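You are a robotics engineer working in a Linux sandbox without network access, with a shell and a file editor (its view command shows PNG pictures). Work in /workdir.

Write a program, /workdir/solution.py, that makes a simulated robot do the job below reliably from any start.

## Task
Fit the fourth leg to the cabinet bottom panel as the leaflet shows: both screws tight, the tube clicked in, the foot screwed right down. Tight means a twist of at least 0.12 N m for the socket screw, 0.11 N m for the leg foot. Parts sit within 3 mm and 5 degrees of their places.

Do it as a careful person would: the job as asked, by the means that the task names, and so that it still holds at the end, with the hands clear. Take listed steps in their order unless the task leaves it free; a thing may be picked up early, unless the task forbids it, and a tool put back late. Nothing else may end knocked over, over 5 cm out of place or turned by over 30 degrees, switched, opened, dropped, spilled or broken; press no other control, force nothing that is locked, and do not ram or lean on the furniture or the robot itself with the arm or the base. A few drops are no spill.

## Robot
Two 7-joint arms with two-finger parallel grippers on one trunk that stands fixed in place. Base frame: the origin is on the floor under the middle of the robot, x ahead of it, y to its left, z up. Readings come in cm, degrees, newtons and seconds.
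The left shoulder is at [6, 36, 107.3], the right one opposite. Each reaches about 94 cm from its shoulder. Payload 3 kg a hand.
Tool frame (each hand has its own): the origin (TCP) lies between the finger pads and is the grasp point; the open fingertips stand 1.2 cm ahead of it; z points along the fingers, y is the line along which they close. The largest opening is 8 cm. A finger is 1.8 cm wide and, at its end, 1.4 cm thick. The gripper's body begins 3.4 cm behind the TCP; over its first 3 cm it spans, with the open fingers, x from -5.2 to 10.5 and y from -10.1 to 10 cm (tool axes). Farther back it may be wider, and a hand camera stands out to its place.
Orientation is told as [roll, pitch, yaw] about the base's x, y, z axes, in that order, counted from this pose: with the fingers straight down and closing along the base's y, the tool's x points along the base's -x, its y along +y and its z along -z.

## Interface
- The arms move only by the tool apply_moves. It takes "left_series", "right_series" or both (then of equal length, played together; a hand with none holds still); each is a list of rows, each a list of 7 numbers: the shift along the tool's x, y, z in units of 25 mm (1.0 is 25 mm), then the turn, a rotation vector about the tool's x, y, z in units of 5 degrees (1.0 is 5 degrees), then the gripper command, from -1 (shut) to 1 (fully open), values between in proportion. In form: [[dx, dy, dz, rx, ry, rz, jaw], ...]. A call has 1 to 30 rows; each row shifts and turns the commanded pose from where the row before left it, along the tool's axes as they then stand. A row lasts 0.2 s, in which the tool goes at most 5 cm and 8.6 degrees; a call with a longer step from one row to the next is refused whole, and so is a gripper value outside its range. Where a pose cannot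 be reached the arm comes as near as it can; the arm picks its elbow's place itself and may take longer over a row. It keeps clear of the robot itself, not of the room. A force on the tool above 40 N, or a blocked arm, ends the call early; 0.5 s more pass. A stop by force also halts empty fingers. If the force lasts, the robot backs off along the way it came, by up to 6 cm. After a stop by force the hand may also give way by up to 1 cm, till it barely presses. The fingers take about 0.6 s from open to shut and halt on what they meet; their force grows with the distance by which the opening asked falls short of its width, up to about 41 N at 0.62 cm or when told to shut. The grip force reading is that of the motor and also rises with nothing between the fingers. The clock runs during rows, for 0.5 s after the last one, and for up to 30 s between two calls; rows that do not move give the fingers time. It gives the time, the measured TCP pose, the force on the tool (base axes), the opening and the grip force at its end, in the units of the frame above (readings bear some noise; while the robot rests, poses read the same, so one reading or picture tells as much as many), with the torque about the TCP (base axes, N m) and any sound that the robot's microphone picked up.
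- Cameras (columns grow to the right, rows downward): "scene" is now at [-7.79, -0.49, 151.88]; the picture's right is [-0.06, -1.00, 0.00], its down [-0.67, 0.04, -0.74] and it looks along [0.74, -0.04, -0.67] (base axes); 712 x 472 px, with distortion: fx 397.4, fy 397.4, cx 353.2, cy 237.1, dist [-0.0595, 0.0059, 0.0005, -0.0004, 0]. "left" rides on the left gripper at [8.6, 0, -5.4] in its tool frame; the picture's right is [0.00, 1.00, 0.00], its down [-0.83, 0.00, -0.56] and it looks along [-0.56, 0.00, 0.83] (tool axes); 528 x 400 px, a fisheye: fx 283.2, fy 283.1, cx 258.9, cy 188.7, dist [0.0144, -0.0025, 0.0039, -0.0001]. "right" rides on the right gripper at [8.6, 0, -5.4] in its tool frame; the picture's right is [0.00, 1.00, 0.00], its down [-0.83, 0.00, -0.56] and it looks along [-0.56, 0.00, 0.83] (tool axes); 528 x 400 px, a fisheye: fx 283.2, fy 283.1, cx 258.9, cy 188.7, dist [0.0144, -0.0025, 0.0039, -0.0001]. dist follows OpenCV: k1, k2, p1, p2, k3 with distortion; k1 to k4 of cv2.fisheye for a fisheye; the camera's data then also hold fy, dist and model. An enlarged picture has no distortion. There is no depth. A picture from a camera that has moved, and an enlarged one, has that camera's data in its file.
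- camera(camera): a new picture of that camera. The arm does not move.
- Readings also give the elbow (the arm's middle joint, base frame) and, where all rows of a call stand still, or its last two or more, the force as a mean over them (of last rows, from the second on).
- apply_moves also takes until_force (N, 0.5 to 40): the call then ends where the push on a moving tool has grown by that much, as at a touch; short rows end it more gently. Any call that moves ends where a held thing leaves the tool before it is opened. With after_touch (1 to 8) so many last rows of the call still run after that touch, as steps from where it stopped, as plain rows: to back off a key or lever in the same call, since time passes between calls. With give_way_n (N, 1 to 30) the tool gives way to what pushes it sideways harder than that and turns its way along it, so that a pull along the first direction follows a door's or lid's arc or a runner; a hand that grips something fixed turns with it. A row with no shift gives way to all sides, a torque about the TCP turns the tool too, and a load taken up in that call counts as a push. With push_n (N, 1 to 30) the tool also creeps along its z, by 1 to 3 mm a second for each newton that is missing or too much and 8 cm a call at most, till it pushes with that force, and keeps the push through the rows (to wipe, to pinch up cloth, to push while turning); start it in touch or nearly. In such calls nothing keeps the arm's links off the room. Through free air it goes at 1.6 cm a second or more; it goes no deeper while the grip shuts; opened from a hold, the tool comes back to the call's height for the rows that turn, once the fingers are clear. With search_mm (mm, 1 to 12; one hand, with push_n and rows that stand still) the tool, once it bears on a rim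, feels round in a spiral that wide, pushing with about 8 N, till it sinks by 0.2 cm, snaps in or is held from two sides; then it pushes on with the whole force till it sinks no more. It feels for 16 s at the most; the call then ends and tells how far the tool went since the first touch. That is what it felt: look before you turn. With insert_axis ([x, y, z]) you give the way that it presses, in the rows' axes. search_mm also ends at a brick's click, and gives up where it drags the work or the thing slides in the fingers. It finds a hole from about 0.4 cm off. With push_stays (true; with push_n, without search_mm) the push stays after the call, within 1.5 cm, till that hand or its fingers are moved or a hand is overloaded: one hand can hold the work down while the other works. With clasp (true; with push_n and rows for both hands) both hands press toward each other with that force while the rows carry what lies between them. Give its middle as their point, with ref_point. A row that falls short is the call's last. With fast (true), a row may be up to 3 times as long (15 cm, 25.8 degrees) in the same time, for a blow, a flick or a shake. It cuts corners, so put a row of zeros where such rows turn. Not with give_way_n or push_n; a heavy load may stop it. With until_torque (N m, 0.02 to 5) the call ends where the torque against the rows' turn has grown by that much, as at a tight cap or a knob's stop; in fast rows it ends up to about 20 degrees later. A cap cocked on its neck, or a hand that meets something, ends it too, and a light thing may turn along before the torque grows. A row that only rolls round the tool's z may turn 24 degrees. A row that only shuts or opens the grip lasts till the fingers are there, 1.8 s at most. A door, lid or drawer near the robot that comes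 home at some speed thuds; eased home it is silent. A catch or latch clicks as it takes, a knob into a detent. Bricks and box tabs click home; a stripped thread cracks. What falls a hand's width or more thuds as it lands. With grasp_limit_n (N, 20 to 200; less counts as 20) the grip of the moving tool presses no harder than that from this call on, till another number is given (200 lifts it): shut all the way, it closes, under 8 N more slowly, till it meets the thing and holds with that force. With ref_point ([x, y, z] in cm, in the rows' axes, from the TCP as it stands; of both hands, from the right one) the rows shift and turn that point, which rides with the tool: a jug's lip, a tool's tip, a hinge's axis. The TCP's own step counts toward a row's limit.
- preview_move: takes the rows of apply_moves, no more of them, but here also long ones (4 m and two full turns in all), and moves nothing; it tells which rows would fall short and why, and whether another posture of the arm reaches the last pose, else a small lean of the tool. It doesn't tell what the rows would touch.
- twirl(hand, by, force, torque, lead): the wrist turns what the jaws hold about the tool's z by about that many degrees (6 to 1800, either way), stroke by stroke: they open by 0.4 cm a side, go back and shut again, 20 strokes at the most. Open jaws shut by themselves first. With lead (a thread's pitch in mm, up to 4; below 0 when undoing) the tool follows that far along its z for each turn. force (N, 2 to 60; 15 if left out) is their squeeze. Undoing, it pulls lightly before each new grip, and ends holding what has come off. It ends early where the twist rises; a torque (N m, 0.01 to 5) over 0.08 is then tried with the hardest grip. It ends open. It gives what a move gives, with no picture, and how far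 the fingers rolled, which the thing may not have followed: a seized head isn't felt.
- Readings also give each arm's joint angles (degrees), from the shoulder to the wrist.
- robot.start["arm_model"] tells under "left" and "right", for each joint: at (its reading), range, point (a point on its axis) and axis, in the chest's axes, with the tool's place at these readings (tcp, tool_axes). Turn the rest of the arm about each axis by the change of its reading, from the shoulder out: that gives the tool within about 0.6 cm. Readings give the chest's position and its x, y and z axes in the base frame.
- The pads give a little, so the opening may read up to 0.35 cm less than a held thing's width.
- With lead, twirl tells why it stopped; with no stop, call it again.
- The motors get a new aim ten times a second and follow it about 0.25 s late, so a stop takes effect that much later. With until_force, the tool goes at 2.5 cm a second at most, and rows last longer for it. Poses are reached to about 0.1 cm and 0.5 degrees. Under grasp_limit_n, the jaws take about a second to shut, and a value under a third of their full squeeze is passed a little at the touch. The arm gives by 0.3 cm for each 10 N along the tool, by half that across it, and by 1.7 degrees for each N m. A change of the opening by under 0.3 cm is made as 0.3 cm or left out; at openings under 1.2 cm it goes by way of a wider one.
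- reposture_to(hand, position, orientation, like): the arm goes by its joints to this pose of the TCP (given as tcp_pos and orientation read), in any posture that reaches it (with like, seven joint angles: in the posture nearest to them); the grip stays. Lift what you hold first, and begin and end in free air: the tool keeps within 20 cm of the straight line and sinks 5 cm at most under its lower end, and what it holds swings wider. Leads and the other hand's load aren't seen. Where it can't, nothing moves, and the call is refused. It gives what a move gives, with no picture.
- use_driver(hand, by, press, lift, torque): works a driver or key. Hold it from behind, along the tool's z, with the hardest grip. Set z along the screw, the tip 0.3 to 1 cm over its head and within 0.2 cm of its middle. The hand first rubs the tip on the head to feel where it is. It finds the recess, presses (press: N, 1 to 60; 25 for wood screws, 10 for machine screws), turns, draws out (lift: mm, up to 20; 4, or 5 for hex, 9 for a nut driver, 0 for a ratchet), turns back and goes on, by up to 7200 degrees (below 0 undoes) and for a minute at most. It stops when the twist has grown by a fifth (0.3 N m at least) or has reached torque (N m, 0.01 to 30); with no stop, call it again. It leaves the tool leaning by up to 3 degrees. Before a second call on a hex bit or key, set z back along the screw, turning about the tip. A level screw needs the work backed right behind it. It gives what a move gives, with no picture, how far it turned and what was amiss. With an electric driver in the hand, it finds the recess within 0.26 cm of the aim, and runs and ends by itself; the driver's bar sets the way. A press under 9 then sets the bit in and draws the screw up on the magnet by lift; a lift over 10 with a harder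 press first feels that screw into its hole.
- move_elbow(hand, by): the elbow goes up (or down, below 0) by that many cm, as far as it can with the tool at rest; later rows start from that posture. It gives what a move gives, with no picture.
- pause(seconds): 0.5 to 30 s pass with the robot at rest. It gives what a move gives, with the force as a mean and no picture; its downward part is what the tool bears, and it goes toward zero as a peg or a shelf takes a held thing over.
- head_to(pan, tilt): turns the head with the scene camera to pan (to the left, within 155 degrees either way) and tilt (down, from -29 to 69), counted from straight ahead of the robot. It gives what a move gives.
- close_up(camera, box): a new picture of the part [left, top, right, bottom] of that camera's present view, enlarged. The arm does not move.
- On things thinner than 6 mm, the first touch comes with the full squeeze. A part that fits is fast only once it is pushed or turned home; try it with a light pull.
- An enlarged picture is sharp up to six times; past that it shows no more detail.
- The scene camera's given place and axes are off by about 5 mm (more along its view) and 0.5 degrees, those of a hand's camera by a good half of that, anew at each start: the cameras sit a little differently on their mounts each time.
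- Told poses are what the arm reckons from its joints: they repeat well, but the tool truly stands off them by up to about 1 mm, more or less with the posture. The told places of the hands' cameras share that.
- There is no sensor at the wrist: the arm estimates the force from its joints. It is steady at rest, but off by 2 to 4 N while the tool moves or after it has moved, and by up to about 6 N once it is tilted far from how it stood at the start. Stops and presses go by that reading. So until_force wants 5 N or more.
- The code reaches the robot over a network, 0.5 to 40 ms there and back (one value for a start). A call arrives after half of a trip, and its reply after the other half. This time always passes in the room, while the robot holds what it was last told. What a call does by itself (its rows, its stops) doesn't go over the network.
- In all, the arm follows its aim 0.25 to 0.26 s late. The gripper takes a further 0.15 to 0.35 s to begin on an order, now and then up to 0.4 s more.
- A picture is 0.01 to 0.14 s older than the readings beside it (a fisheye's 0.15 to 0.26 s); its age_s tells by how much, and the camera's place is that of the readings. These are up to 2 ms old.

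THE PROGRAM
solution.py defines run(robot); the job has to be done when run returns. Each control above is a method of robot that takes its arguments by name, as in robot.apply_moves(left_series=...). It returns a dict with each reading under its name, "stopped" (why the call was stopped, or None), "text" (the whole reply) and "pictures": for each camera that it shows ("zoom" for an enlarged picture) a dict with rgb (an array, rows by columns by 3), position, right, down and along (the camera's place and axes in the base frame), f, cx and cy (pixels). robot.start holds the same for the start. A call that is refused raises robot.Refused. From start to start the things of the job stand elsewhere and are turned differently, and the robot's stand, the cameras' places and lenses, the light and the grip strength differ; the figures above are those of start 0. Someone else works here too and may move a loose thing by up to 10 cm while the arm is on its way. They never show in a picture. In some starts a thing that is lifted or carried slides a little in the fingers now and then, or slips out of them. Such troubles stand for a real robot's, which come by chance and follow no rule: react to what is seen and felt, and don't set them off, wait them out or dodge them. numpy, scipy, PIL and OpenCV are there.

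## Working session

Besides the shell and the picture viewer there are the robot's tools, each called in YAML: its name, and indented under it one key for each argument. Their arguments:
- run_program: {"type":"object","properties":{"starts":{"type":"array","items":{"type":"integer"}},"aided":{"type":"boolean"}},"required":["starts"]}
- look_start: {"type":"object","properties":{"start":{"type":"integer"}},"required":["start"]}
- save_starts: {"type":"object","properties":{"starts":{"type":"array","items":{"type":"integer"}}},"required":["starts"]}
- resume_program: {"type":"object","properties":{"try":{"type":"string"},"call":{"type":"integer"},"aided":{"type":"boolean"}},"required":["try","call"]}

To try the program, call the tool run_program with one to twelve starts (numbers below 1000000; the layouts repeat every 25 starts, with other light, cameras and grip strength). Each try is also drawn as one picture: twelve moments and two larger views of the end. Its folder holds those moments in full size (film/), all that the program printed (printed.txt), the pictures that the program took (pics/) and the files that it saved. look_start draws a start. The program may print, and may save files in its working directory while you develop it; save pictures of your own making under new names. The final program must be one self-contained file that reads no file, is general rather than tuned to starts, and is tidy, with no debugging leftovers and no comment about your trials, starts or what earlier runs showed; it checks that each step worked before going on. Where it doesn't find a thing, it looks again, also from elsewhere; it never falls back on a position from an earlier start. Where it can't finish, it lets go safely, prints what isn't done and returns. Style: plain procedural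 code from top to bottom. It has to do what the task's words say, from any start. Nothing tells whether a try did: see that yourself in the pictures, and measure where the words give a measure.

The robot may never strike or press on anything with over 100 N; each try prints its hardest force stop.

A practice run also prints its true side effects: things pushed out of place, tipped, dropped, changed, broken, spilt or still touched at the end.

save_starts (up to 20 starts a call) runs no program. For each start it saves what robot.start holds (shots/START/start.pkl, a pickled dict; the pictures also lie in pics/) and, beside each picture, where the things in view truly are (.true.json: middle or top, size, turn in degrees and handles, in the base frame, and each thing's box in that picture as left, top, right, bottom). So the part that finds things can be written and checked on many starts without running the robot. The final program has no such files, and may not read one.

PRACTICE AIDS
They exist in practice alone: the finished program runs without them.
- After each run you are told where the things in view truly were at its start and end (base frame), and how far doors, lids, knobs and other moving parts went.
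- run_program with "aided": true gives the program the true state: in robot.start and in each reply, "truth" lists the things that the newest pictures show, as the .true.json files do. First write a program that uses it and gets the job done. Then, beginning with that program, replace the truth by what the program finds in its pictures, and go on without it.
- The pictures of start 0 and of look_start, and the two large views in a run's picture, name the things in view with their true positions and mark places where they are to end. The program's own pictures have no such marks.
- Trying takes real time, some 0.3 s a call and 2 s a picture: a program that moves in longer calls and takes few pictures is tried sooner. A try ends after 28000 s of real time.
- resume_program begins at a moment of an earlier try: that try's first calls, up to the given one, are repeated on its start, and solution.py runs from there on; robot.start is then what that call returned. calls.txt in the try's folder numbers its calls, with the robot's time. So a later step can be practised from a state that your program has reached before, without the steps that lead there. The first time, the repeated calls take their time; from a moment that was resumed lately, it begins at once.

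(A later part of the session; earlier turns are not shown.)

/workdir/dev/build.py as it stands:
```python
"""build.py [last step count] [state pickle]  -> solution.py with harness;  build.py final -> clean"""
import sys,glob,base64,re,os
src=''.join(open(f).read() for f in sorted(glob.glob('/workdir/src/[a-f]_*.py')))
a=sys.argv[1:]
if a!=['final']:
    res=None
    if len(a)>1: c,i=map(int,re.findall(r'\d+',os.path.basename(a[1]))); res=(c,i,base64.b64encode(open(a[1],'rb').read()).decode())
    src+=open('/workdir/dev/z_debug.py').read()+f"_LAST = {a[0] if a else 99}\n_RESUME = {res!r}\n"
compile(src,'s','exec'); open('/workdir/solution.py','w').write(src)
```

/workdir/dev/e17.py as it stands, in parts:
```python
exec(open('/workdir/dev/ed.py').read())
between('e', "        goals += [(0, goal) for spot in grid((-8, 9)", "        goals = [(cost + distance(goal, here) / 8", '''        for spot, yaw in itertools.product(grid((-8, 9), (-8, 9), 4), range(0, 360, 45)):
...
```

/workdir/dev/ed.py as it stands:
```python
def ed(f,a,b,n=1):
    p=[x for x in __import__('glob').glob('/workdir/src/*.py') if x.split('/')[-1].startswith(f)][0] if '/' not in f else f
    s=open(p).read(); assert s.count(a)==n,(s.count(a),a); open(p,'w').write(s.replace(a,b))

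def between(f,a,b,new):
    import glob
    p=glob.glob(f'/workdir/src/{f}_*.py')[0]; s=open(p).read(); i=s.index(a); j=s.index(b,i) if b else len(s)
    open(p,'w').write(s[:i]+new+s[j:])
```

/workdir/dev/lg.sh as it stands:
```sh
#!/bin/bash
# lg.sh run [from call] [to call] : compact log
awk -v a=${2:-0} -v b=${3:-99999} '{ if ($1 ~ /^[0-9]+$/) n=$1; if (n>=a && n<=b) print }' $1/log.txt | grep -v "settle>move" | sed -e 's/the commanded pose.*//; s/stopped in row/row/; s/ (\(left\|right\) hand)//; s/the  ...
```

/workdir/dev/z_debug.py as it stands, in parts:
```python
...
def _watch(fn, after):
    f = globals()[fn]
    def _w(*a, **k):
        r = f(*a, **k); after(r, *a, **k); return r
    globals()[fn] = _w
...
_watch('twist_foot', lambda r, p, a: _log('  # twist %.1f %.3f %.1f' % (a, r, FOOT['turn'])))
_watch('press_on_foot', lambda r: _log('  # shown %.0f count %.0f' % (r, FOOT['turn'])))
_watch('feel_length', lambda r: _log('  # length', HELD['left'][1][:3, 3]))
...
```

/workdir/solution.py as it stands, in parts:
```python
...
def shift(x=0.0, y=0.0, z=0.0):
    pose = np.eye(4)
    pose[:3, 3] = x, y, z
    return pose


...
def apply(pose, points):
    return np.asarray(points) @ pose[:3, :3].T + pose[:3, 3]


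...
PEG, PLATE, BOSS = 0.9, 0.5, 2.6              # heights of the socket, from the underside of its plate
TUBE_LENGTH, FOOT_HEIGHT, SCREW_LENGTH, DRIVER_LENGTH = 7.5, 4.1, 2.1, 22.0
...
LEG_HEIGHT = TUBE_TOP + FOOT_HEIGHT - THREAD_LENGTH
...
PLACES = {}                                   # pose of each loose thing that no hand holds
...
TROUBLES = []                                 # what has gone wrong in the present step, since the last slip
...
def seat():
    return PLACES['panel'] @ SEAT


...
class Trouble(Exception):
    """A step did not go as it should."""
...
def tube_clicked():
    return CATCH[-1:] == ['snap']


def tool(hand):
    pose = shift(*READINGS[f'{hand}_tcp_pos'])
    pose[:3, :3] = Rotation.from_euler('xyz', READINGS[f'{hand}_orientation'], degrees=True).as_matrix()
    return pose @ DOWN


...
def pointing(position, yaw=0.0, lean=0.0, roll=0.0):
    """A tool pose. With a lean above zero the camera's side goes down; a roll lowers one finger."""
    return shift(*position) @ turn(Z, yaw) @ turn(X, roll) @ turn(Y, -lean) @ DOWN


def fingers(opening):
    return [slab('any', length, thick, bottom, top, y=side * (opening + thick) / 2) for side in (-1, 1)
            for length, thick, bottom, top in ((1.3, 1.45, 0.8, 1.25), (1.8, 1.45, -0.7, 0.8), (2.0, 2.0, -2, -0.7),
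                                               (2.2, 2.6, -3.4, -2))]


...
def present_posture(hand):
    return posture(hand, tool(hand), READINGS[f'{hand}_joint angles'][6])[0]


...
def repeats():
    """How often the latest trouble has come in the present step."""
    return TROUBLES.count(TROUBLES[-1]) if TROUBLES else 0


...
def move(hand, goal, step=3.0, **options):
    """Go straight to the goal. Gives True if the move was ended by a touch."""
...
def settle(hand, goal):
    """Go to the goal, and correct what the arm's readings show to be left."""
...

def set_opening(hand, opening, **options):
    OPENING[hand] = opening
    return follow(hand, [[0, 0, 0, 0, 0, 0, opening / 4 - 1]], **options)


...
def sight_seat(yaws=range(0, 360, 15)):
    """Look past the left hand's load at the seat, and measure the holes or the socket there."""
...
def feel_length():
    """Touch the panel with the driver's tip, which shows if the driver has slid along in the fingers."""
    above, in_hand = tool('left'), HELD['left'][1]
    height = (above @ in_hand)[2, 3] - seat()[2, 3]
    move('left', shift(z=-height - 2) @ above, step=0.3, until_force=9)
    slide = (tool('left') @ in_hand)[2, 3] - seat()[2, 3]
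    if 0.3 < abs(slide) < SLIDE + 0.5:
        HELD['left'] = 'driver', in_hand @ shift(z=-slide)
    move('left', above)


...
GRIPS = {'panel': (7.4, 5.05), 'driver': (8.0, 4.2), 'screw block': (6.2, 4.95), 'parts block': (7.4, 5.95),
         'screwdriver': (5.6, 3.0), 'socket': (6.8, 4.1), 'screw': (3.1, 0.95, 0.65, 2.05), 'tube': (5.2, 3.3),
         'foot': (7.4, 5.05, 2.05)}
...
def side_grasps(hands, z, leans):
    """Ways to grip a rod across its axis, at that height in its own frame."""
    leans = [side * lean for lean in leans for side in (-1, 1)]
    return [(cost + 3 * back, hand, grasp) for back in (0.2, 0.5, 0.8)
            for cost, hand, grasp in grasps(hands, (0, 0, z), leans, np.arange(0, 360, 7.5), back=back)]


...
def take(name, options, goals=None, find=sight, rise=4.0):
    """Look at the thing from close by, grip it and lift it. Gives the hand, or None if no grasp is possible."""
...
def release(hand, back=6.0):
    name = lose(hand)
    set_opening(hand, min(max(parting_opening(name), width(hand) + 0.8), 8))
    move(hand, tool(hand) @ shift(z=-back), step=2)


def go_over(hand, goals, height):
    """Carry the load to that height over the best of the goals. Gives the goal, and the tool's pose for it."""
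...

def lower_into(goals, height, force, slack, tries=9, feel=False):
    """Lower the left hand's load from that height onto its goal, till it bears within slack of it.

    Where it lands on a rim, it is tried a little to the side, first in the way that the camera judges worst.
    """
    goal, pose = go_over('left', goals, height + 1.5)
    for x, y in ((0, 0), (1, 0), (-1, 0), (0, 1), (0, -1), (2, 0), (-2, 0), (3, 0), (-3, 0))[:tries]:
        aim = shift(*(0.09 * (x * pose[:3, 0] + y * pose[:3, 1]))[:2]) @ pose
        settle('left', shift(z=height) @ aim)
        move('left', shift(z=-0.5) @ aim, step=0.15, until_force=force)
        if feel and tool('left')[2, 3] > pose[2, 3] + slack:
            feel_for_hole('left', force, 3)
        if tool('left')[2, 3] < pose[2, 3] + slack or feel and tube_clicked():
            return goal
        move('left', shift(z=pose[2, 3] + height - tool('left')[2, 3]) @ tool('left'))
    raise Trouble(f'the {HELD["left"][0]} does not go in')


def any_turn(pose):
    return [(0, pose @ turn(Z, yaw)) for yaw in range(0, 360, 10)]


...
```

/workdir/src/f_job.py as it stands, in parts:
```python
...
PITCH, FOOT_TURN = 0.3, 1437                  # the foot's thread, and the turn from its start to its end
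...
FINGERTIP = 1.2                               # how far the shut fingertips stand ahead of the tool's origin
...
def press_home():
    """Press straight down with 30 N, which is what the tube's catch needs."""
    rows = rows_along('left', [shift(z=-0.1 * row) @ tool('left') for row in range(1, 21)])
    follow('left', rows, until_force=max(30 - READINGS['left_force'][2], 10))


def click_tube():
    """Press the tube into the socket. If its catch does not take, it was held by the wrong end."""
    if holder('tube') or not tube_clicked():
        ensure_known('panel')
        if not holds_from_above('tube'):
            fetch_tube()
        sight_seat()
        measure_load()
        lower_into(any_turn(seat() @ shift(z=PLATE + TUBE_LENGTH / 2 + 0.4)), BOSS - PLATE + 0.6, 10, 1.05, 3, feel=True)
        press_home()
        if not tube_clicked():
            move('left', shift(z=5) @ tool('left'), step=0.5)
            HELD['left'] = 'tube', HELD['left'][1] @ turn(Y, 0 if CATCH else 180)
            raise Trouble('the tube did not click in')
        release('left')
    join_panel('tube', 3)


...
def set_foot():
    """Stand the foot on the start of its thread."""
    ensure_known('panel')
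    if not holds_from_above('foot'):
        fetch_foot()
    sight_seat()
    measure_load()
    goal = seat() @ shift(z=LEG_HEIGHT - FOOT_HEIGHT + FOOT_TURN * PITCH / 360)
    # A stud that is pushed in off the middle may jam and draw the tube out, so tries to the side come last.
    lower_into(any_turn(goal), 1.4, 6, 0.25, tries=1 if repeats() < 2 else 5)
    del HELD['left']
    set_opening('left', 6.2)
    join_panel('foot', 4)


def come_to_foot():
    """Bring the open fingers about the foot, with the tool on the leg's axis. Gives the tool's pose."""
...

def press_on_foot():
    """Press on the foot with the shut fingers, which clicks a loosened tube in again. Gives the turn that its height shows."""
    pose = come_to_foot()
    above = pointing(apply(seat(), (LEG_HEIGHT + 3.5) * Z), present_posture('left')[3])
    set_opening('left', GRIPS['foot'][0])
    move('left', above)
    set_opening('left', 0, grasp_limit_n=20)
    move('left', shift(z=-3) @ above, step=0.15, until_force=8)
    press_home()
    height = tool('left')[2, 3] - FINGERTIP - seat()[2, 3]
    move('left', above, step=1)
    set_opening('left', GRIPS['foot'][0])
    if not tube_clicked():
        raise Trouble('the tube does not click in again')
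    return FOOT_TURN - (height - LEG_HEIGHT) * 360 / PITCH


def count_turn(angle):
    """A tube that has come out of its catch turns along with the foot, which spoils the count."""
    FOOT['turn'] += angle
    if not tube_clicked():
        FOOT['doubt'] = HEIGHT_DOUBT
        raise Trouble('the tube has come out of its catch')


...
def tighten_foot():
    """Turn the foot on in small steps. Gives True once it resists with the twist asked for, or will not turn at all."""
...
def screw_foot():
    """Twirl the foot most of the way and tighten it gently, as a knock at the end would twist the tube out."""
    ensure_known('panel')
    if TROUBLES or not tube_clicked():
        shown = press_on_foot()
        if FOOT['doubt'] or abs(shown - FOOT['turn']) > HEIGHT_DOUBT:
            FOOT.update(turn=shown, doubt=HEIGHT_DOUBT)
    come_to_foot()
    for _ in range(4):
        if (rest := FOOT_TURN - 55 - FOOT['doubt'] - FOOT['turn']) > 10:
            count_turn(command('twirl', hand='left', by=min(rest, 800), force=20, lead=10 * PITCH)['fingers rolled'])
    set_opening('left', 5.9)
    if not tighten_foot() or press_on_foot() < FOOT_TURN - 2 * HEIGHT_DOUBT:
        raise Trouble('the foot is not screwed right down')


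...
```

resume_program:
  try: "054_start173"
  call: 332
  aided: true

```text
start 173: the program ran to its end; ended at 492 s after 15 calls; force stops 0; side effects: none; picture: runs/059_start173/film.png
truly, at the start (base frame, cm): cabinet bottom panel middle [82.0, 18.2, 80.1], turned -85.0 degrees; leg socket middle [69.0, -16.0, 77.8], turned -90.0 degrees; socket screw middle [76.8, -7.4, 77.2], turned 107.0 degrees; socket screw middle [78.3, -12.2, 77.2], turned 107.0 degrees; leg tube middle [78.8, -24.5, 75.7], turned -146.0 degrees; leg foot middle [60.7, -30.3, 76.0], turned -143.0 degrees; leg parts block middle [69.0, -22.0, 75.5], turned -90.0 degrees; cross screwdriver middle [60.1, 28.7, 75.5], turned -95.0 degrees; electric cross screwdriver middle [89.4, -19.0, 89.9], turned -90.0 degrees; way bar (green end pushed in: it drives in; red: o middle [88.9, -19.0, 84.8], slid to 0.5 (shut -0.5, open 0.5); screw block middle [77.5, -9.8, 75.5], turned -73.0 degrees; electric cross screwdriver shaft middle [89.5, -19.0, 79.5], turned to 0.0 degrees (shut 0.0, open 360.0); tool block middle [89.5, -19.0, 77.5], turned -90.0 degrees
truly, at the end (base frame, cm): cabinet bottom panel middle [82.0, 18.1, 80.1], turned -85.0 degrees; leg socket middle [74.0, 5.4, 76.7], turned -85.0 degrees; socket screw middle [73.8, 8.7, 75.7], turned 137.0 degrees; leg tube middle [74.0, 5.4, 80.2], turned -84.0 degrees; leg foot middle [74.0, 5.4, 85.4], turned -163.0 degrees; cross screwdriver middle [60.1, 28.7, 75.5], turned -95.0 degrees
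truly, parts that move: way bar (green end pushed in: it drives in; red: o slides from -5 (shut) to 5 (open) mm: 5 at the start, 5 to 5 on the way, 5 at the end; electric cross screwdriver shaft turns from 0 (shut) to 360 (open) degrees: 0 at the start, -7425.6 to 0 on the way, -7425.6 at the end
10.048867732168862 left [73.62  4.8  80.48] [ 0.48  0.74 -0.47] [0.25 0.39 0.88] 0.7927036532666838
[([74.1, 5.4, 80.3], 0, -84.0), ([74.1, 5.4, 85.5], 0, -163.0)] ['snap', 'pop']
[([74.0, 5.4, 80.2], 0, -84.0), ([74.0, 5.4, 85.4], 0, -163.0)] ['snap', 'pop', 'snap'] [-2.7, -0.7, 2.4]
[([74.0, 5.4, 80.2], 0, -84.0), ([74.0, 5.4, 85.4], 0, -163.0)] ['snap', 'pop', 'snap']
[347] The leg is fitted.
```

```bash
cd /workdir; cat > /tmp/e2.py <<'E'
exec(open('/workdir/dev/ed.py').read())
ed('c', '''def set_opening(hand, opening, **options):''', '''def touch_down(hand, depth):
    """Lower the tool by that depth at the most, till it touches. Gives its pose there."""
    goal = shift(z=-depth) @ tool(hand)
    for step in (0.3, 0.1):
        move(hand, goal, step=step, until_force=9)
    return tool(hand)


def set_opening(hand, opening, **options):''')
ed('d', '''    move('left', shift(z=-height - 2) @ above, step=0.3, until_force=9)
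    slide = (tool('left') @ in_hand)[2, 3] - seat()[2, 3]
''', '''    slide = (touch_down('left', height + 2.5) @ in_hand)[2, 3] - seat()[2, 3]
''')
between('e', 'def lower_into(', "        if feel and tool", '''def lower_into(goals, height, force, slack, tries=9, feel=False, end=-0.5):
    """Lower the left hand's load from that height over its goal toward the end height. It has to come within slack of the goal.

    Where it lands on a rim, it is tried a little to the side, first in the way that the camera judges worst.
    """
    goal, pose = go_over('left', goals, height + 1.5)
    for x, y in ((0, 0), (1, 0), (-1, 0), (0, 1), (0, -1), (2, 0), (-2, 0), (3, 0), (-3, 0))[:tries]:
        aim = shift(*(0.09 * (x * pose[:3, 0] + y * pose[:3, 1]))[:2]) @ pose
        settle('left', shift(z=height) @ aim)
        move('left', shift(z=end) @ aim, step=0.15, until_force=force)
''')
ed('f', '''    # A stud that is pushed in off the middle may jam and draw the tube out, so tries to the side come last.
    lower_into(any_turn(goal), 1.4, 6, 0.25, tries=1 if repeats() < 2 else 5)
''', '''    # The foot is let go with its stud just in the tube: held fast, it would wrench at the tube as the thread takes.
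    lower_into(any_turn(goal), 1.4, 7, 0.52, tries=1, end=0.3)
''')
between('f', 'def press_on_foot():', 'def count_turn(', '''def feel_foot():
    """Touch the foot with the shut fingers. Gives the turn that its height shows."""
    come_to_foot()
    above = pointing(apply(seat(), (LEG_HEIGHT + FINGERTIP + 2.3) * Z), present_posture('left')[3])
    set_opening('left', GRIPS['foot'][0])
    move('left', above)
    set_opening('left', 0, grasp_limit_n=20)
    height = touch_down('left', 4)[2, 3] - FINGERTIP - seat()[2, 3]
    move('left', above, step=1)
    set_opening('left', GRIPS['foot'][0])
    return FOOT_TURN - (height - LEG_HEIGHT) * 360 / PITCH


def click_tube_again():
    """Grip the tube from the side, under the foot, and press it back into its catch."""
    sight_seat()
    PLACES['tube'] = seat() @ shift(z=PLATE + TUBE_LENGTH / 2)
    if take('tube', side_grasps(['left'], 0, (62, 55)), find=None, rise=0):
        press_home()
        release('left')
    if not tube_clicked():
        raise Trouble('the tube does not click in again')


''')
ed('f', '''    if TROUBLES or not tube_clicked():
        shown = press_on_foot()
''', '''    if not tube_clicked():
        click_tube_again()
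    if TROUBLES:
        shown = feel_foot()
''')
ed('f', "if not tighten_foot() or press_on_foot() <", "if not tighten_foot() or feel_foot() <")
ed('/workdir/dev/z_debug.py', "_watch('press_on_foot'", "_watch('feel_foot'")
E
python3 /tmp/e2.py; sed -n '/^def screw_foot/,/^def empty_hands/p' src/f_job.py; python3 dev/build.py 11 runs/054_start173/state_332_10.pkl && echo "_CATCH += ['pop']" >> solution.py
```

```text
def screw_foot():
    """Twirl the foot most of the way and tighten it gently, as a knock at the end would twist the tube out."""
    ensure_known('panel')
    if not tube_clicked():
        click_tube_again()
    if TROUBLES:
        shown = feel_foot()
        if FOOT['doubt'] or abs(shown - FOOT['turn']) > HEIGHT_DOUBT:
            FOOT.update(turn=shown, doubt=HEIGHT_DOUBT)
    come_to_foot()
    for _ in range(4):
        if (rest := FOOT_TURN - 55 - FOOT['doubt'] - FOOT['turn']) > 10:
            count_turn(command('twirl', hand='left', by=min(rest, 800), force=20, lead=10 * PITCH)['fingers rolled'])
    set_opening('left', 5.9)
    if not tighten_foot() or feel_foot() < FOOT_TURN - 2 * HEIGHT_DOUBT:
        raise Trouble('the foot is not screwed right down')


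def empty_hands():
```

resume_program:
  try: "054_start173"
  call: 332
  aided: true

```text
start 173: the program ran to its end; ended at 655 s after 58 calls; force stops 0; side effects: none; picture: runs/060_start173/film.png
truly, at the start (base frame, cm): cabinet bottom panel middle [82.0, 18.2, 80.1], turned -85.0 degrees; leg socket middle [69.0, -16.0, 77.8], turned -90.0 degrees; socket screw middle [76.8, -7.4, 77.2], turned 107.0 degrees; socket screw middle [78.3, -12.2, 77.2], turned 107.0 degrees; leg tube middle [78.8, -24.5, 75.7], turned -146.0 degrees; leg foot middle [60.7, -30.3, 76.0], turned -143.0 degrees; leg parts block middle [69.0, -22.0, 75.5], turned -90.0 degrees; cross screwdriver middle [60.1, 28.7, 75.5], turned -95.0 degrees; electric cross screwdriver middle [89.4, -19.0, 89.9], turned -90.0 degrees; way bar (green end pushed in: it drives in; red: o middle [88.9, -19.0, 84.8], slid to 0.5 (shut -0.5, open 0.5); screw block middle [77.5, -9.8, 75.5], turned -73.0 degrees; electric cross screwdriver shaft middle [89.5, -19.0, 79.5], turned to 0.0 degrees (shut 0.0, open 360.0); tool block middle [89.5, -19.0, 77.5], turned -90.0 degrees
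truly, at the end (base frame, cm): cabinet bottom panel middle [82.0, 18.2, 80.1], turned -85.0 degrees; leg socket middle [74.0, 5.5, 76.7], turned -85.0 degrees; socket screw middle [73.7, 8.7, 75.7], turned 137.0 degrees; leg tube middle [74.0, 5.5, 80.2], turned -84.0 degrees; leg foot middle [74.0, 5.5, 84.2], turned -158.0 degrees; cross screwdriver middle [60.1, 28.7, 75.5], turned -95.0 degrees
truly, parts that move: way bar (green end pushed in: it drives in; red: o slides from -5 (shut) to 5 (open) mm: 5 at the start, 5 to 5 on the way, 5 at the end; electric cross screwdriver shaft turns from 0 (shut) to 360 (open) degrees: 0 at the start, -7425.6 to 0 on the way, -7425.6 at the end
[390] The leg is fitted.
```

```bash
cd /workdir; r=$(ls -d runs/* | tail -1); grep "#\|heard\|twirl\|touch_down" $r/log.txt | grep -v outline | cut -c1-170 | head -40
```

```text
#STEP screw the foot down call 332
  # seat [74.02  5.39 75.9 ] -85.29 socket err [ 0.02 -0.01  0.05] tilt 0.0/0 yaw -0.3
342 t482 screw_foot>click_tube_again>press_home  L [73.63  4.77 80.32] [   0   62 -123] F[-1  0  3] w3.24 j[ -8 -58  73 -54] |stopped: stopped in row 16 (left hand): the 
  # seat [74.05  5.37 75.9 ] -85.27 socket err [ 0.05 -0.03  0.05] tilt 0.0/0 yaw -0.3
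353 t543 screw_foot twirl L [73.99  5.42 86.47] [  0   0 160] F[-1  1  2] w6.5 j[  32  -30   60 -162] |fingers rolled: 800.0
354 t592 screw_foot twirl L [73.95  5.43 85.98] [  0   0 -63] F[-2  0  0] w6.5 j[  9  -9  56 -35] |fingers rolled: 582.0
  # twist 14.0 0.150 1395.8
  # twist 14.0 -0.020 1409.7
  # twist 13.7 0.100 1423.5
  # twist 6.7 -0.030 1428.1
  # twist 4.4 0.260 1432.0
  # twist 2.5 0.060 1434.4
385 t646 screw_foot>feel_foot>touch_down>move  L [74.01  5.41 87.44] [  0   0 -63] F[-1 -1  0] w0.0 j[ 10  -9  57 -35] |stopped: stopped in row 11 (left hand): the force 
386 t648 screw_foot>feel_foot>touch_down>move  L [74.01  5.4  87.44] [  0   0 -63] F[-1 -1  0] w0.0 j[ 10  -9  57 -35] |stopped: stopped in row 7 (left hand): the force o
  # shown 1390 count 1434
  #! The leg is fitted.
```

```bash
cd /workdir; python3 dev/build.py 99
```

```text
(no output)
```

run_program:
  starts: [174,175,176,177,178,179,180,181,182,183,184,185]
  aided: true

```text
start 174: the program ran to its end; ended at 671 s after 403 calls; force stops 0; side effects: none; picture: runs/061_start174/film.png
truly, at the start (base frame, cm): cabinet bottom panel middle [83.5, 20.2, 80.1], turned -80.0 degrees; leg socket middle [64.4, -14.2, 77.8], turned -76.0 degrees; socket screw middle [76.8, -5.5, 77.2], turned 79.0 degrees; socket screw middle [75.9, -10.4, 77.2], turned 79.0 degrees; leg tube middle [88.8, -33.0, 75.7], turned -37.0 degrees; leg foot middle [65.2, -34.4, 76.0], turned -151.0 degrees; leg parts block middle [65.9, -20.0, 75.5], turned -76.0 degrees; cross screwdriver middle [59.4, 29.7, 75.5], turned -94.0 degrees; screw block middle [76.3, -8.0, 75.5], turned -101.0 degrees; electric cross screwdriver middle [89.4, -19.0, 89.9], turned -90.0 degrees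; way bar (green end pushed in: it drives in; red: o middle [88.9, -19.0, 84.8], slid to 0.5 (shut -0.5, open 0.5); electric cross screwdriver shaft middle [89.5, -19.0, 79.5], turned to 0.0 degrees (shut 0.0, open 360.0); tool block middle [89.5, -19.0, 77.5], turned -90.0 degrees
truly, at the end (base frame, cm): cabinet bottom panel middle [83.1, 20.8, 80.1], turned -80.0 degrees; leg socket middle [76.3, 7.3, 76.7], turned -80.0 degrees; socket screw middle [77.0, 4.1, 75.7], turned 163.0 degrees; socket screw middle [75.8, 10.6, 75.7], turned 160.0 degrees; leg tube middle [76.3, 7.3, 80.2], turned -100.0 degrees; leg foot middle [76.3, 7.3, 84.2], turned -108.0 degrees; cross screwdriver middle [59.4, 29.7, 75.5], turned -94.0 degrees
truly, parts that move: way bar (green end pushed in: it drives in; red: o slides from -5 (shut) to 5 (open) mm: 5 at the start, 5 to 5 on the way, 5 at the end; electric cross screwdriver shaft turns from 0 (shut) to 360 (open) degrees: 0 at the start, -5107.6 to 0 on the way, -5107.5 at the end
[403] The leg is fitted.

start 175: the program ran to its end; ended at 744 s after 445 calls; force stops 0; side effects: none; picture: runs/061_start175/film.png
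truly, at the start (base frame, cm): cabinet bottom panel middle [84.4, 20.9, 80.1], turned -82.0 degrees; leg socket middle [64.5, -19.5, 77.8], turned -91.0 degrees; socket screw middle [73.1, -15.9, 77.2], turned 121.0 degrees; socket screw middle [75.7, -20.2, 77.2], turned 121.0 degrees; leg tube middle [88.7, -39.9, 75.7], turned 27.0 degrees; leg foot middle [64.4, -39.0, 75.9], turned -167.0 degrees; cross screwdriver middle [63.6, 10.7, 75.5], turned -87.0 degrees; leg parts block middle [64.5, -25.5, 75.5], turned -91.0 degrees; screw block middle [74.4, -18.1, 75.5], turned -59.0 degrees; electric cross screwdriver middle [89.4, -24.0, 89.9], turned -90.0 degrees; way bar (green end pushed in: it drives in; red: o middle [88.9, -24.0, 84.8], slid to 0.5 (shut -0.5, open 0.5); electric cross screwdriver shaft middle [89.5, -24.0, 79.5], turned to 0.0 degrees (shut 0.0, open 360.0)
truly, at the end (base frame, cm): cabinet bottom panel middle [84.0, 21.6, 80.1], turned -82.0 degrees; leg socket middle [76.9, 8.5, 76.7], turned -82.0 degrees; socket screw middle [77.3, 5.2, 75.7], turned 132.0 degrees; socket screw middle [76.4, 11.7, 75.7], turned 158.0 degrees; leg tube middle [76.9, 8.5, 80.2], turned -71.0 degrees; leg foot middle [76.9, 8.5, 84.2], turned -120.0 degrees
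truly, parts that move: way bar (green end pushed in: it drives in; red: o slides from -5 (shut) to 5 (open) mm: 5 at the start, 5 to 5 on the way, 5 at the end; electric cross screwdriver shaft turns from 0 (shut) to 360 (open) degrees: 0 at the start, -8111 to 0 on the way, -8111 at the end
[351] Trouble: the foot slipped out of the left hand
[352] Trouble: stopped in row 1 (left hand): the held thing left the tool; the commanded pose is now the measured one
[445] The leg is fitted.

start 176: the program ran to its end; ended at 748 s after 432 calls; force stops 0; side effects: none; picture: runs/061_start176/film.png
truly, at the start (base frame, cm): cabinet bottom panel middle [80.4, 17.1, 80.1], turned -91.0 degrees; leg socket middle [66.2, -14.6, 77.8], turned -95.0 degrees; socket screw middle [78.2, -15.9, 77.2], turned 65.0 degrees; socket screw middle [76.2, -20.5, 77.2], turned 65.0 degrees; leg tube middle [90.0, -36.8, 75.7], turned 115.0 degrees; leg foot middle [75.0, -36.9, 76.0], turned -101.0 degrees; cross screwdriver middle [59.3, 25.7, 75.5], turned -85.0 degrees; leg parts block middle [65.7, -20.5, 75.5], turned -95.0 degrees; screw block middle [77.2, -18.2, 75.5], turned -115.0 degrees; electric cross screwdriver middle [89.4, -19.0, 89.9], turned -90.0 degrees
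truly, at the end (base frame, cm): cabinet bottom panel middle [80.4, 17.2, 80.1], turned -91.0 degrees; leg socket middle [71.2, 5.4, 76.7], turned -92.0 degrees; socket screw middle [71.1, 2.1, 75.7], turned -31.0 degrees; socket screw middle [71.2, 8.7, 75.7], turned 5.0 degrees; leg tube middle [71.2, 5.4, 80.2], turned -162.0 degrees; leg foot middle [71.2, 5.4, 84.2], turned 17.0 degrees; cross screwdriver middle [59.3, 25.7, 75.5], turned -85.0 degrees
truly, parts that move: way bar (green end pushed in: it drives in; red: o slides from -5 (shut) to 5 (open) mm: 5 at the start, 5 to 5 on the way, 5 at the end; electric cross screwdriver shaft turns from 0 (shut) to 360 (open) degrees: 0 at the start, -5527 to 0 on the way, -5527 at the end
[308] Trouble: the tube slipped out of the left hand
[432] The leg is fitted.

start 177: the program ran to its end; ended at 466 s after 293 calls; force stops 0; side effects: none; picture: runs/061_start177/film.png
truly, at the start (base frame, cm): cabinet bottom panel middle [84.5, 25.3, 80.1], turned 92.0 degrees; leg socket middle [70.3, -23.0, 77.8], turned -91.0 degrees; socket screw middle [70.2, -6.0, 77.2], turned 75.0 degrees; socket screw middle [68.9, -10.9, 77.2], turned 75.0 degrees; leg tube middle [79.8, -19.9, 75.7], turned -36.0 degrees; leg foot middle [61.9, -32.6, 76.0], turned -15.0 degrees; screw block middle [69.5, -8.5, 75.5], turned -105.0 degrees; leg parts block middle [70.2, -29.0, 75.5], turned -91.0 degrees; electric cross screwdriver middle [89.4, -24.0, 89.9], turned -90.0 degrees; way bar (green end pushed in: it drives in; red: o middle [88.9, -24.0, 84.8], slid to 0.5 (shut -0.5, open 0.5); cross screwdriver middle [63.5, 11.4, 75.5], turned -99.0 degrees; electric cross screwdriver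 shaft middle [89.5, -24.0, 79.5], turned to 0.0 degrees (shut 0.0, open 360.0); tool block middle [89.5, -24.0, 77.5], turned -90.0 degrees
truly, at the end (base frame, cm): cabinet bottom panel middle [84.8, 25.4, 80.1], turned 91.0 degrees; leg socket middle [93.6, 37.5, 76.7], turned -89.0 degrees; socket screw middle [93.6, 40.8, 75.7], turned 150.0 degrees; socket screw middle [93.7, 34.2, 75.7], turned 151.0 degrees; leg tube middle [79.8, -19.9, 75.7], turned -36.0 degrees; leg foot middle [61.9, -32.6, 76.0], turned -15.0 degrees
truly, parts that move: way bar (green end pushed in: it drives in; red: o slides from -5 (shut) to 5 (open) mm: 5 at the start, 5 to 5 on the way, 5 at the end; electric cross screwdriver shaft turns from 0 (shut) to 360 (open) degrees: 0 at the start, -7233.2 to 0 on the way, -7233.2 at the end
[260] Trouble: the right hand finds no place to go to
[261] Trouble: the right hand finds no place to go to
[262] Trouble: the right hand finds no place to go to
[263] Trouble: the right hand finds no place to go to
[293] Not done: click the tube in; stand the foot on its thread; screw the foot down

start 178: the program ran to its end; ended at 618 s after 364 calls; force stops 0; side effects: none; picture: runs/061_start178/film.png
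truly, at the start (base frame, cm): cabinet bottom panel middle [84.3, 28.1, 80.1], turned -79.0 degrees; leg socket middle [68.2, -6.1, 77.8], turned -88.0 degrees; socket screw middle [78.6, 2.3, 77.2], turned 81.0 degrees; socket screw middle [77.8, -2.6, 77.2], turned 81.0 degrees; leg tube middle [76.7, -30.9, 75.7], turned 144.0 degrees; leg foot middle [59.1, -22.8, 76.0], turned -114.0 degrees; cross screwdriver middle [61.1, 25.4, 75.5], turned -99.0 degrees; electric cross screwdriver middle [89.4, -14.0, 89.9], turned -90.0 degrees; way bar (green end pushed in: it drives in; red: o middle [88.9, -14.0, 84.8], slid to 0.5 (shut -0.5, open 0.5); leg parts block middle [68.4, -12.1, 75.5], turned -88.0 degrees; electric cross screwdriver shaft middle [89.5, -14.0, 79.5], turned to 0.0 degrees (shut 0.0, open 360.0); tool block middle [89.5, -14.0, 77.5], turned -90.0 degrees; screw block middle [78.2, -0.2, 75.5], turned -99.0 degrees
truly, at the end (base frame, cm): cabinet bottom panel middle [84.2, 28.3, 80.1], turned -80.0 degrees; leg socket middle [77.5, 14.9, 76.7], turned -80.0 degrees; socket screw middle [78.1, 11.7, 75.7], turned 159.0 degrees; socket screw middle [76.9, 18.1, 75.7], turned 101.0 degrees; leg tube middle [77.5, 14.9, 80.2], turned -125.0 degrees; leg foot middle [77.5, 14.9, 84.2], turned -94.0 degrees
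truly, parts that move: way bar (green end pushed in: it drives in; red: o slides from -5 (shut) to 5 (open) mm: 5 at the start, 5 to 5 on the way, 5 at the end; electric cross screwdriver shaft turns from 0 (shut) to 360 (open) degrees: 0 at the start, -5011.7 to 0 on the way, -5011.7 at the end
[364] The leg is fitted.

start 179: the program ran to its end; ended at 775 s after 455 calls; force stops 0; side effects: none; picture: runs/061_start179/film.png
truly, at the start (base frame, cm): cabinet bottom panel middle [84.6, 28.5, 80.1], turned -83.0 degrees; leg socket middle [68.3, -10.3, 77.8], turned -89.0 degrees; socket screw middle [77.4, -0.2, 77.2], turned 87.0 degrees; socket screw middle [77.2, -5.2, 77.2], turned 87.0 degrees; leg tube middle [85.7, -25.8, 75.7], turned -127.0 degrees; leg foot middle [59.5, -24.4, 76.0], turned -19.0 degrees; leg parts block middle [68.4, -16.3, 75.5], turned -89.0 degrees; cross screwdriver middle [62.1, 17.7, 75.5], turned -84.0 degrees; electric cross screwdriver middle [89.4, -14.0, 89.9], turned -90.0 degrees; screw block middle [77.3, -2.7, 75.5], turned -93.0 degrees; way bar (green end pushed in: it drives in; red: o middle [88.9, -14.0, 84.8], slid to 0.5 (shut -0.5, open 0.5); electric cross screwdriver shaft middle [89.5, -14.0, 79.5], turned to 0.0 degrees (shut 0.0, open 360.0)
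truly, at the end (base frame, cm): cabinet bottom panel middle [84.6, 28.5, 80.1], turned -83.0 degrees; leg socket middle [77.1, 15.4, 76.7], turned -83.0 degrees; socket screw middle [77.5, 12.2, 75.7], turned 150.0 degrees; socket screw middle [76.7, 18.7, 75.7], turned 154.0 degrees; leg tube middle [77.1, 15.4, 80.2], turned -122.0 degrees; leg foot middle [77.1, 15.4, 84.2], turned 14.0 degrees
truly, parts that move: way bar (green end pushed in: it drives in; red: o slides from -5 (shut) to 5 (open) mm: 5 at the start, 5 to 5 on the way, 5 at the end; electric cross screwdriver shaft turns from 0 (shut) to 360 (open) degrees: 0 at the start, -4937 to 0 on the way, -4937 at the end
[348] Trouble: the left hand did not get hold of the foot
[368] Trouble: the foot had to be pushed into the open
[455] The leg is fitted.

start 180: the program ran to its end; ended at 60 s after 57 calls; force stops 0; side effects: none; picture: runs/061_start180/film.png
truly, at the start (base frame, cm): cabinet bottom panel middle [83.3, 30.8, 80.1], turned -93.0 degrees; leg socket middle [68.1, -5.9, 77.8], turned -98.0 degrees; socket screw middle [76.9, -4.9, 77.2], turned 116.0 degrees; socket screw middle [79.0, -9.4, 77.2], turned 116.0 degrees; leg tube middle [80.1, -23.0, 75.7], turned 156.0 degrees; leg foot middle [67.6, -26.8, 76.0], turned 48.0 degrees; leg parts block middle [67.3, -11.9, 75.5], turned -98.0 degrees; cross screwdriver middle [62.7, 31.5, 75.5], turned -95.0 degrees; screw block middle [78.0, -7.2, 75.5], turned -64.0 degrees; electric cross screwdriver middle [89.4, -14.0, 89.9], turned -90.0 degrees; way bar (green end pushed in: it drives in; red: o middle [88.9, -14.0, 84.8], slid to 0.5 (shut -0.5, open 0.5); electric cross screwdriver shaft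 middle [89.5, -14.0, 79.5], turned to 0.0 degrees (shut 0.0, open 360.0); tool block middle [89.5, -14.0, 77.5], turned -90.0 degrees
truly, at the end (base frame, cm): cabinet bottom panel middle [83.3, 30.8, 80.1], turned -93.0 degrees; leg socket middle [68.1, -5.9, 77.8], turned -98.0 degrees; socket screw middle [76.9, -4.9, 77.2], turned 116.0 degrees; socket screw middle [79.0, -9.4, 77.2], turned 116.0 degrees; leg tube middle [80.1, -23.0, 75.7], turned 156.0 degrees; leg foot middle [67.6, -26.8, 76.0], turned 48.0 degrees; cross screwdriver middle [62.7, 31.5, 75.5], turned -95.0 degrees
truly, parts that move: way bar (green end pushed in: it drives in; red: o slides from -5 (shut) to 5 (open) mm: 5 at the start, 5 to 5 on the way, 5 at the end; electric cross screwdriver shaft turns from 0 (shut) to 360 (open) degrees: 0 at the start, 0 to 0 on the way, 0 at the end
[19] Trouble: the holes for the socket are not where they were
[31] Trouble: the holes for the socket are not where they were
[43] Trouble: the holes for the socket are not where they were
[55] Trouble: the holes for the socket are not where they were
[57] Not done: measure the seat; seat the socket; stand the screws in their holes; drive the screws; click the tube in; stand the foot on its thread; screw the foot down

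start 181: the program ran to its end; ended at 650 s after 398 calls; force stops 0; side effects: none; picture: runs/061_start181/film.png
truly, at the start (base frame, cm): cabinet bottom panel middle [82.6, 27.8, 80.1], turned -93.0 degrees; leg socket middle [67.7, -5.8, 77.8], turned -86.0 degrees; socket screw middle [78.1, 0.7, 77.2], turned 78.0 degrees; socket screw middle [77.1, -4.2, 77.2], turned 78.0 degrees; leg tube middle [81.3, -19.5, 75.7], turned -110.0 degrees; leg foot middle [60.0, -18.1, 76.0], turned -94.0 degrees; leg parts block middle [68.1, -11.8, 75.5], turned -86.0 degrees; cross screwdriver middle [60.8, 42.8, 75.5], turned -101.0 degrees; screw block middle [77.6, -1.7, 75.5], turned -102.0 degrees; electric cross screwdriver middle [89.4, -9.0, 89.9], turned -90.0 degrees; way bar (green end pushed in: it drives in; red: o middle [88.9, -9.0, 84.8], slid to 0.5 (shut -0.5, open 0.5); electric cross screwdriver shaft middle [89.5, -9.0, 79.5], turned to 0.0 degrees (shut 0.0, open 360.0); tool block middle [89.5, -9.0, 77.5], turned -90.0 degrees
truly, at the end (base frame, cm): cabinet bottom panel middle [82.6, 27.8, 80.1], turned -93.0 degrees; leg socket middle [73.0, 16.3, 76.7], turned -93.0 degrees; socket screw middle [72.8, 13.0, 75.7], turned 146.0 degrees; socket screw middle [73.2, 19.6, 75.7], turned 107.0 degrees; leg tube middle [73.0, 16.3, 80.2], turned -105.0 degrees; leg foot middle [73.0, 16.3, 84.2], turned -95.0 degrees; cross screwdriver middle [60.8, 42.8, 75.5], turned -101.0 degrees
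truly, parts that move: way bar (green end pushed in: it drives in; red: o slides from -5 (shut) to 5 (open) mm: 5 at the start, 5 to 5 on the way, 5 at the end; electric cross screwdriver shaft turns from 0 (shut) to 360 (open) degrees: 0 at the start, -5088.3 to 0 on the way, -5088.3 at the end
[313] Trouble: the left hand did not get hold of the foot
[398] The leg is fitted.

start 182: the program ran to its end; ended at 678 s after 395 calls; force stops 0; side effects: none; picture: runs/061_start182/film.png
truly, at the start (base frame, cm): cabinet bottom panel middle [83.2, 34.4, 80.1], turned -94.0 degrees; leg socket middle [64.3, 2.2, 77.8], turned -75.0 degrees; socket screw middle [80.8, 6.6, 77.2], turned 66.0 degrees; socket screw middle [78.8, 2.1, 77.2], turned 66.0 degrees; leg tube middle [80.6, -8.2, 75.7], turned -63.0 degrees; leg foot middle [65.7, -18.0, 75.8], turned 180.0 degrees; cross screwdriver middle [62.2, 43.6, 75.5], turned -81.0 degrees
truly, at the end (base frame, cm): cabinet bottom panel middle [83.2, 34.4, 80.1], turned -94.0 degrees; leg socket middle [73.4, 23.0, 76.7], turned 86.0 degrees; socket screw middle [73.6, 26.3, 75.7], turned 145.0 degrees; leg tube middle [73.4, 23.0, 80.2], turned -105.0 degrees; leg foot middle [73.4, 23.0, 84.2], turned -141.0 degrees; cross screwdriver middle [62.2, 43.6, 75.5], turned -81.0 degrees
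truly, parts that move: way bar (green end pushed in: it drives in; red: o slides from -5 (shut) to 5 (open) mm: 5 at the start, 5 to 5 on the way, 5 at the end; electric cross screwdriver shaft turns from 0 (shut) to 360 (open) degrees: 0 at the start, -4949.9 to 0 on the way, -4949.9 at the end
[395] The leg is fitted.

start 183: the program ran to its end; ended at 796 s after 438 calls; force stops 0; side effects: none; picture: runs/061_start183/film.png
truly, at the start (base frame, cm): cabinet bottom panel middle [85.5, 28.6, 80.1], turned -86.0 degrees; leg socket middle [62.5, -2.7, 77.8], turned -73.0 degrees; socket screw middle [80.0, -3.5, 77.2], turned 94.0 degrees; socket screw middle [80.3, -8.5, 77.2], turned 94.0 degrees; leg tube middle [81.1, -19.1, 75.7], turned -68.0 degrees; leg foot middle [61.6, -26.0, 76.0], turned -26.0 degrees; cross screwdriver middle [64.3, 36.7, 75.5], turned -76.0 degrees
truly, at the end (base frame, cm): cabinet bottom panel middle [85.6, 28.6, 80.1], turned -86.0 degrees; leg socket middle [77.5, 16.0, 76.7], turned -86.0 degrees; socket screw middle [77.7, 12.7, 75.7], turned 68.0 degrees; socket screw middle [77.3, 19.3, 75.7], turned 153.0 degrees; leg tube middle [77.5, 16.0, 80.2], turned 136.0 degrees; leg foot middle [77.5, 16.0, 84.2], turned 55.0 degrees; cross screwdriver middle [64.3, 36.7, 75.5], turned -76.0 degrees
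truly, parts that move: way bar (green end pushed in: it drives in; red: o slides from -5 (shut) to 5 (open) mm: 5 at the start, 5 to 5 on the way, 5 at the end; electric cross screwdriver shaft turns from 0 (shut) to 360 (open) degrees: 0 at the start, -7673.7 to 0 on the way, -7673.7 at the end
[294] Trouble: the tube slipped out of the right hand
[438] The leg is fitted.

start 184: the program ran to its end; ended at 153 s after 117 calls; force stops 0; side effects: none; picture: runs/061_start184/film.png
truly, at the start (base frame, cm): cabinet bottom panel middle [82.6, 17.6, 80.1], turned 82.0 degrees; leg socket middle [72.5, -11.8, 77.8], turned -100.0 degrees; socket screw middle [81.1, -7.4, 77.2], turned 87.0 degrees; socket screw middle [80.8, -12.4, 77.2], turned 87.0 degrees; leg tube middle [77.9, -22.0, 75.7], turned -53.0 degrees; leg foot middle [60.4, -17.6, 76.0], turned 50.0 degrees; cross screwdriver middle [60.9, 28.4, 75.5], turned -98.0 degrees; leg parts block middle [71.4, -17.7, 75.5], turned -100.0 degrees; electric cross screwdriver middle [89.4, -14.0, 89.9], turned -90.0 degrees; way bar (green end pushed in: it drives in; red: o middle [88.9, -14.0, 84.8], slid to 0.5 (shut -0.5, open 0.5); screw block middle [80.9, -9.9, 75.5], turned -93.0 degrees; electric cross screwdriver shaft middle [89.5, -14.0, 79.5], turned to 0.0 degrees (shut 0.0, open 360.0); tool block middle [89.5, -14.0, 77.5], turned -90.0 degrees
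truly, at the end (base frame, cm): cabinet bottom panel middle [82.4, 18.0, 80.1], turned 80.0 degrees; leg socket middle [72.5, -11.8, 77.8], turned -100.0 degrees; socket screw middle [80.8, -12.4, 77.2], turned 87.0 degrees; leg tube middle [77.9, -22.0, 75.7], turned -53.0 degrees; leg foot middle [60.4, -17.6, 76.0], turned 50.0 degrees; cross screwdriver middle [60.2, 28.5, 75.5], turned -98.0 degrees
truly, parts that move: way bar (green end pushed in: it drives in; red: o slides from -5 (shut) to 5 (open) mm: 5 at the start, 5 to 5 on the way, 5 at the end; electric cross screwdriver shaft turns from 0 (shut) to 360 (open) degrees: 0 at the start, 0 to 0 on the way, 0 at the end
[48] Trouble: the holes for the socket are not where they were
[60] Trouble: the holes for the socket are not where they were
[72] Trouble: the holes for the socket are not where they were
[84] Trouble: the holes for the socket are not where they were
[117] Not done: measure the seat; seat the socket; stand the screws in their holes; drive the screws; click the tube in; stand the foot on its thread; screw the foot down

start 185: the program ran to its end; ended at 637 s after 382 calls; force stops 0; side effects: none; picture: runs/061_start185/film.png
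truly, at the start (base frame, cm): cabinet bottom panel middle [84.2, 32.4, 80.1], turned -88.0 degrees; leg socket middle [67.9, -5.1, 77.8], turned -95.0 degrees; socket screw middle [78.2, 0.6, 77.2], turned 82.0 degrees; socket screw middle [77.5, -4.3, 77.2], turned 82.0 degrees; leg tube middle [81.2, -27.5, 75.7], turned -17.0 degrees; leg foot middle [72.3, -15.9, 75.8], turned -34.0 degrees; cross screwdriver middle [60.6, 26.6, 75.5], turned -87.0 degrees; leg parts block middle [67.4, -11.1, 75.5], turned -95.0 degrees; electric cross screwdriver middle [89.4, -9.0, 89.9], turned -90.0 degrees; way bar (green end pushed in: it drives in; red: o middle [88.9, -9.0, 84.8], slid to 0.5 (shut -0.5, open 0.5); screw block middle [77.8, -1.8, 75.5], turned -98.0 degrees; electric cross screwdriver shaft middle [89.5, -9.0, 79.5], turned to 0.0 degrees (shut 0.0, open 360.0); tool block middle [89.5, -9.0, 77.5], turned -90.0 degrees
truly, at the end (base frame, cm): cabinet bottom panel middle [83.8, 32.7, 80.1], turned -89.0 degrees; leg socket middle [74.9, 20.6, 76.7], turned -89.0 degrees; socket screw middle [74.9, 17.3, 75.7], turned 118.0 degrees; socket screw middle [74.9, 23.9, 75.7], turned 152.0 degrees; leg tube middle [74.9, 20.6, 80.2], turned -129.0 degrees; leg foot middle [74.9, 20.6, 84.2], turned -24.0 degrees; cross screwdriver middle [60.6, 26.6, 75.5], turned -87.0 degrees
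truly, parts that move: way bar (green end pushed in: it drives in; red: o slides from -5 (shut) to 5 (open) mm: 5 at the start, 5 to 5 on the way, 5 at the end; electric cross screwdriver shaft turns from 0 (shut) to 360 (open) degrees: 0 at the start, -4947.9 to 0 on the way, -4947.9 at the end
[318] Trouble: the left hand did not get hold of the foot
[382] The leg is fitted.
```

```bash
cd /workdir; W=170 dev/lg.sh runs/061_start180 1 32 | grep -v "outline share" | head -40;  W=170 dev/lg.sh runs/061_start184 36 50 | grep -v "outline share" | head -30; cat dev/lib.py | head -70
```

```text
1 t1 start head_to
2 t1 start camera
#STEP find the things call 2
4 t3 survey>park>travel L [ 39.97 54.98 104. ] [0 0 0] F[2 2 0] w8.0 j[-17 -9 56 -22]
6 t6 survey>park>travel R [ 40. -55.07 104.05] [0 0 0] F[1 0 0] w8.0 j[-22 -12 57 -20]
7 t6 find_things>survey>look close_up
9 t11 align_head_camera>go_to_any>travel L [74.23 19.06 94.91] [0 0 0] F[0 1 0] w8.0 j[ 3 -2 58 15]
11 t12 align_head_camera>sight_holes>look close_up
 # seat [73.27 19.14 75.9 ] -92.47
#STEP bring the panel within reach call 11
#STEP measure the seat call 11
13 t14 calibrate_hand_camera>go>travel L [75.92 15.54 93. ] [ 0 0 10] F[0 2 0] w8.0 j[ 1 -1 60 27]
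15 t14 calibrate_hand_camera>sight_holes>look close_up
 # seat [73.36 18.87 75.9 ] -92.44
17 t16 calibrate_hand_camera>go>travel L [73.27 19.15 80.9 ] [ 0 0 10] F[0 1 0] w8.0 j[ 1 -1 44 24]
19 t17 calibrate_hand_camera>sight_holes>look close_up
 #! Trouble: the holes for the socket are not where they were
20 t19 recover>move L [73.33 19.15 85.81] [ 0 0 10] F[ 0 2 -1] w8.0 j[ 1 -1 48 24]
22 t22 survey>park>travel L [ 39.88 54.98 103.94] [ 0 0 10] F[2 1 0] w8.0 j[-17 -9 56 -12]
23 t22 recover>survey>look close_up
25 t26 calibrate_hand_camera>go>travel L [76.06 15.58 92.8 ] [ 0 0 10] F[1 2 0] w8.0 j[ 3 -3 60 28]
27 t27 calibrate_hand_camera>sight_holes>look close_up
 # seat [73.37 18.85 75.9 ] -92.47
29 t29 calibrate_hand_camera>go>travel L [73.34 19.1 80.91] [ 0 0 10] F[ 0 2 -1] w8.0 j[ 2 -3 43 26]
31 t30 calibrate_hand_camera>sight_holes>look close_up
 #! Trouble: the holes for the socket are not where they were
32 t31 recover>move L [73.36 19.13 85.84] [ 0 0 10] F[ 1 0 -1] w8.0 j[ 3 -3 48 26]
36 t56 drag>release>move L [63.32 43.08 91.5 ] [ 0 0 -54] F[ 0 -1 0] w7.44 j[ 9 -4 42 -58]
38 t57 sight_seat>go_to_any>travel L [83.19 35.83 86.98] [ 0 0 -60] F[0 0 1] w7.44 j[ 9 -9 62 -56]
40 t58 sight_seat>sight_holes>look close_up
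 # seat [81.2 40.71 75.9 ] 81.57
 # seat [81.2 40.71 75.9 ] 81.57 
#STEP measure the seat call 40
42 t61 calibrate_hand_camera>go>travel L [83.86 37.14 92.95] [ 0 0 10] F[-1 0 0] w7.44 j[-2 2 69 8]
44 t62 calibrate_hand_camera>sight_holes>look close_up
 # seat [80.92 40.28 75.9 ] 81.58
46 t63 calibrate_hand_camera>go>travel L [81.24 40.74 80.92] [ 0 0 10] F[-1 -1 2] w7.44 j[-2 2 53 5]
48 t64 calibrate_hand_camera>sight_holes>look close_up
 #! Trouble: the holes for the socket are not where they were
49 t66 recover>move L [81.19 40.71 85.86] [ 0 0 10] F[-1 1 -2] w7.44 j[-2 2 57 6]
import glob,pickle,sys
exec(''.join(open(f).read() for f in sorted(glob.glob('/workdir/src/[a-f]_*.py'))))
np.set_printoptions(precision=2, suppress=True, linewidth=200)
import re,json,os
def restore(b):
    s=pickle.loads(b)
    for k in 'PLACES HELD HOMES DONE EDGES FAULTS MOUNTS LENSES OPENING DRAWN LET_GO'.split():
        o=globals()[k]; o.clear(); o.extend(s.get(k,[])) if isinstance(o,list) else o.update(s.get(k,{}))
    for n in SHAPES: LET_GO.setdefault(n, [])
    for l in LENSES.values(): l['rgb']=np.zeros(l['rgb'],np.uint8)
    SHAPES['panel']=(SHAPES['panel'][:14]+leg(*SEAT[:3,3]))[:s['panel']] if isinstance(s['panel'],int) else SHAPES['panel'][:14]+s['panel']; READINGS.update(s['READINGS'])
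_cache={}
def shots(run):
    """call number -> (function chain, args, reply with rgb loader, state)"""
    run=run if run.startswith('/') else glob.glob('/workdir/runs/'+run.replace('/','_start'))[0]
    if run not in _cache:
        R=[x for x in pickle.load(open(run+'/replies.pkl','rb')) if x[4]]
        chain={int(l.split()[0]):l.split()[2] for l in open(run+'/log.txt') if re.match(r'\d+ t.* close_up',l)}
        files=sorted(glob.glob(run+'/pics/*_zoom.png'),key=lambda f:int(f.split('/')[-1].split('_')[0]))[-len(R):]
        _cache[run]={n:(chain[n],k,r,s,f) for (n,_,k,r,s),f in zip(R,files)}
    return _cache[run]
def replay(run,call):
    """restore the state at this close_up and make command() serve its picture"""
    global command
    chain,k,r,s,f=shots(run)[call]; restore(s)
    pic=dict(r['pictures']['zoom'],rgb=cv2.imread(f)[...,::-1].copy())
    def command(name,**a): return {'pictures':{'zoom':pic},'stopped':None}
    return k['camera'],pic,r.get('truth',[])
def draw(pic,view,parts,pose,col=(0,255,0),im=None,gain=1):
    im=np.clip(pic['rgb'][...,::-1]*float(gain),0,255).astype(np.uint8) if im is None else im
    for p in parts:
        h=cv2.convexHull(np.round(project(view,apply(pose,p['outline']))*16).astype(np.int32)); cv2.polylines(im,[h],True,col,1,cv2.LINE_AA,4)
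    return im
def sheet(ims,cols=4,w=380,out='/workdir/my/a.png'):
    t=[]
    for im in ims:
        s=w/max(im.shape[:2]); im=cv2.resize(im,None,fx=s,fy=s,interpolation=cv2.INTER_AREA); c=np.zeros((w,w,3),np.uint8); c[:im.shape[0],:im.shape[1]]=im[:w,:w]; t.append(c)
    while len(t)%cols: t.append(t[0]*0)
    cv2.imwrite(out,np.vstack([np.hstack(t[i:i+cols]) for i in range(0,len(t),cols)]))
def label(im,s): cv2.putText(im,str(s),(4,22),0,.7,(0,255,255),2); return im
```

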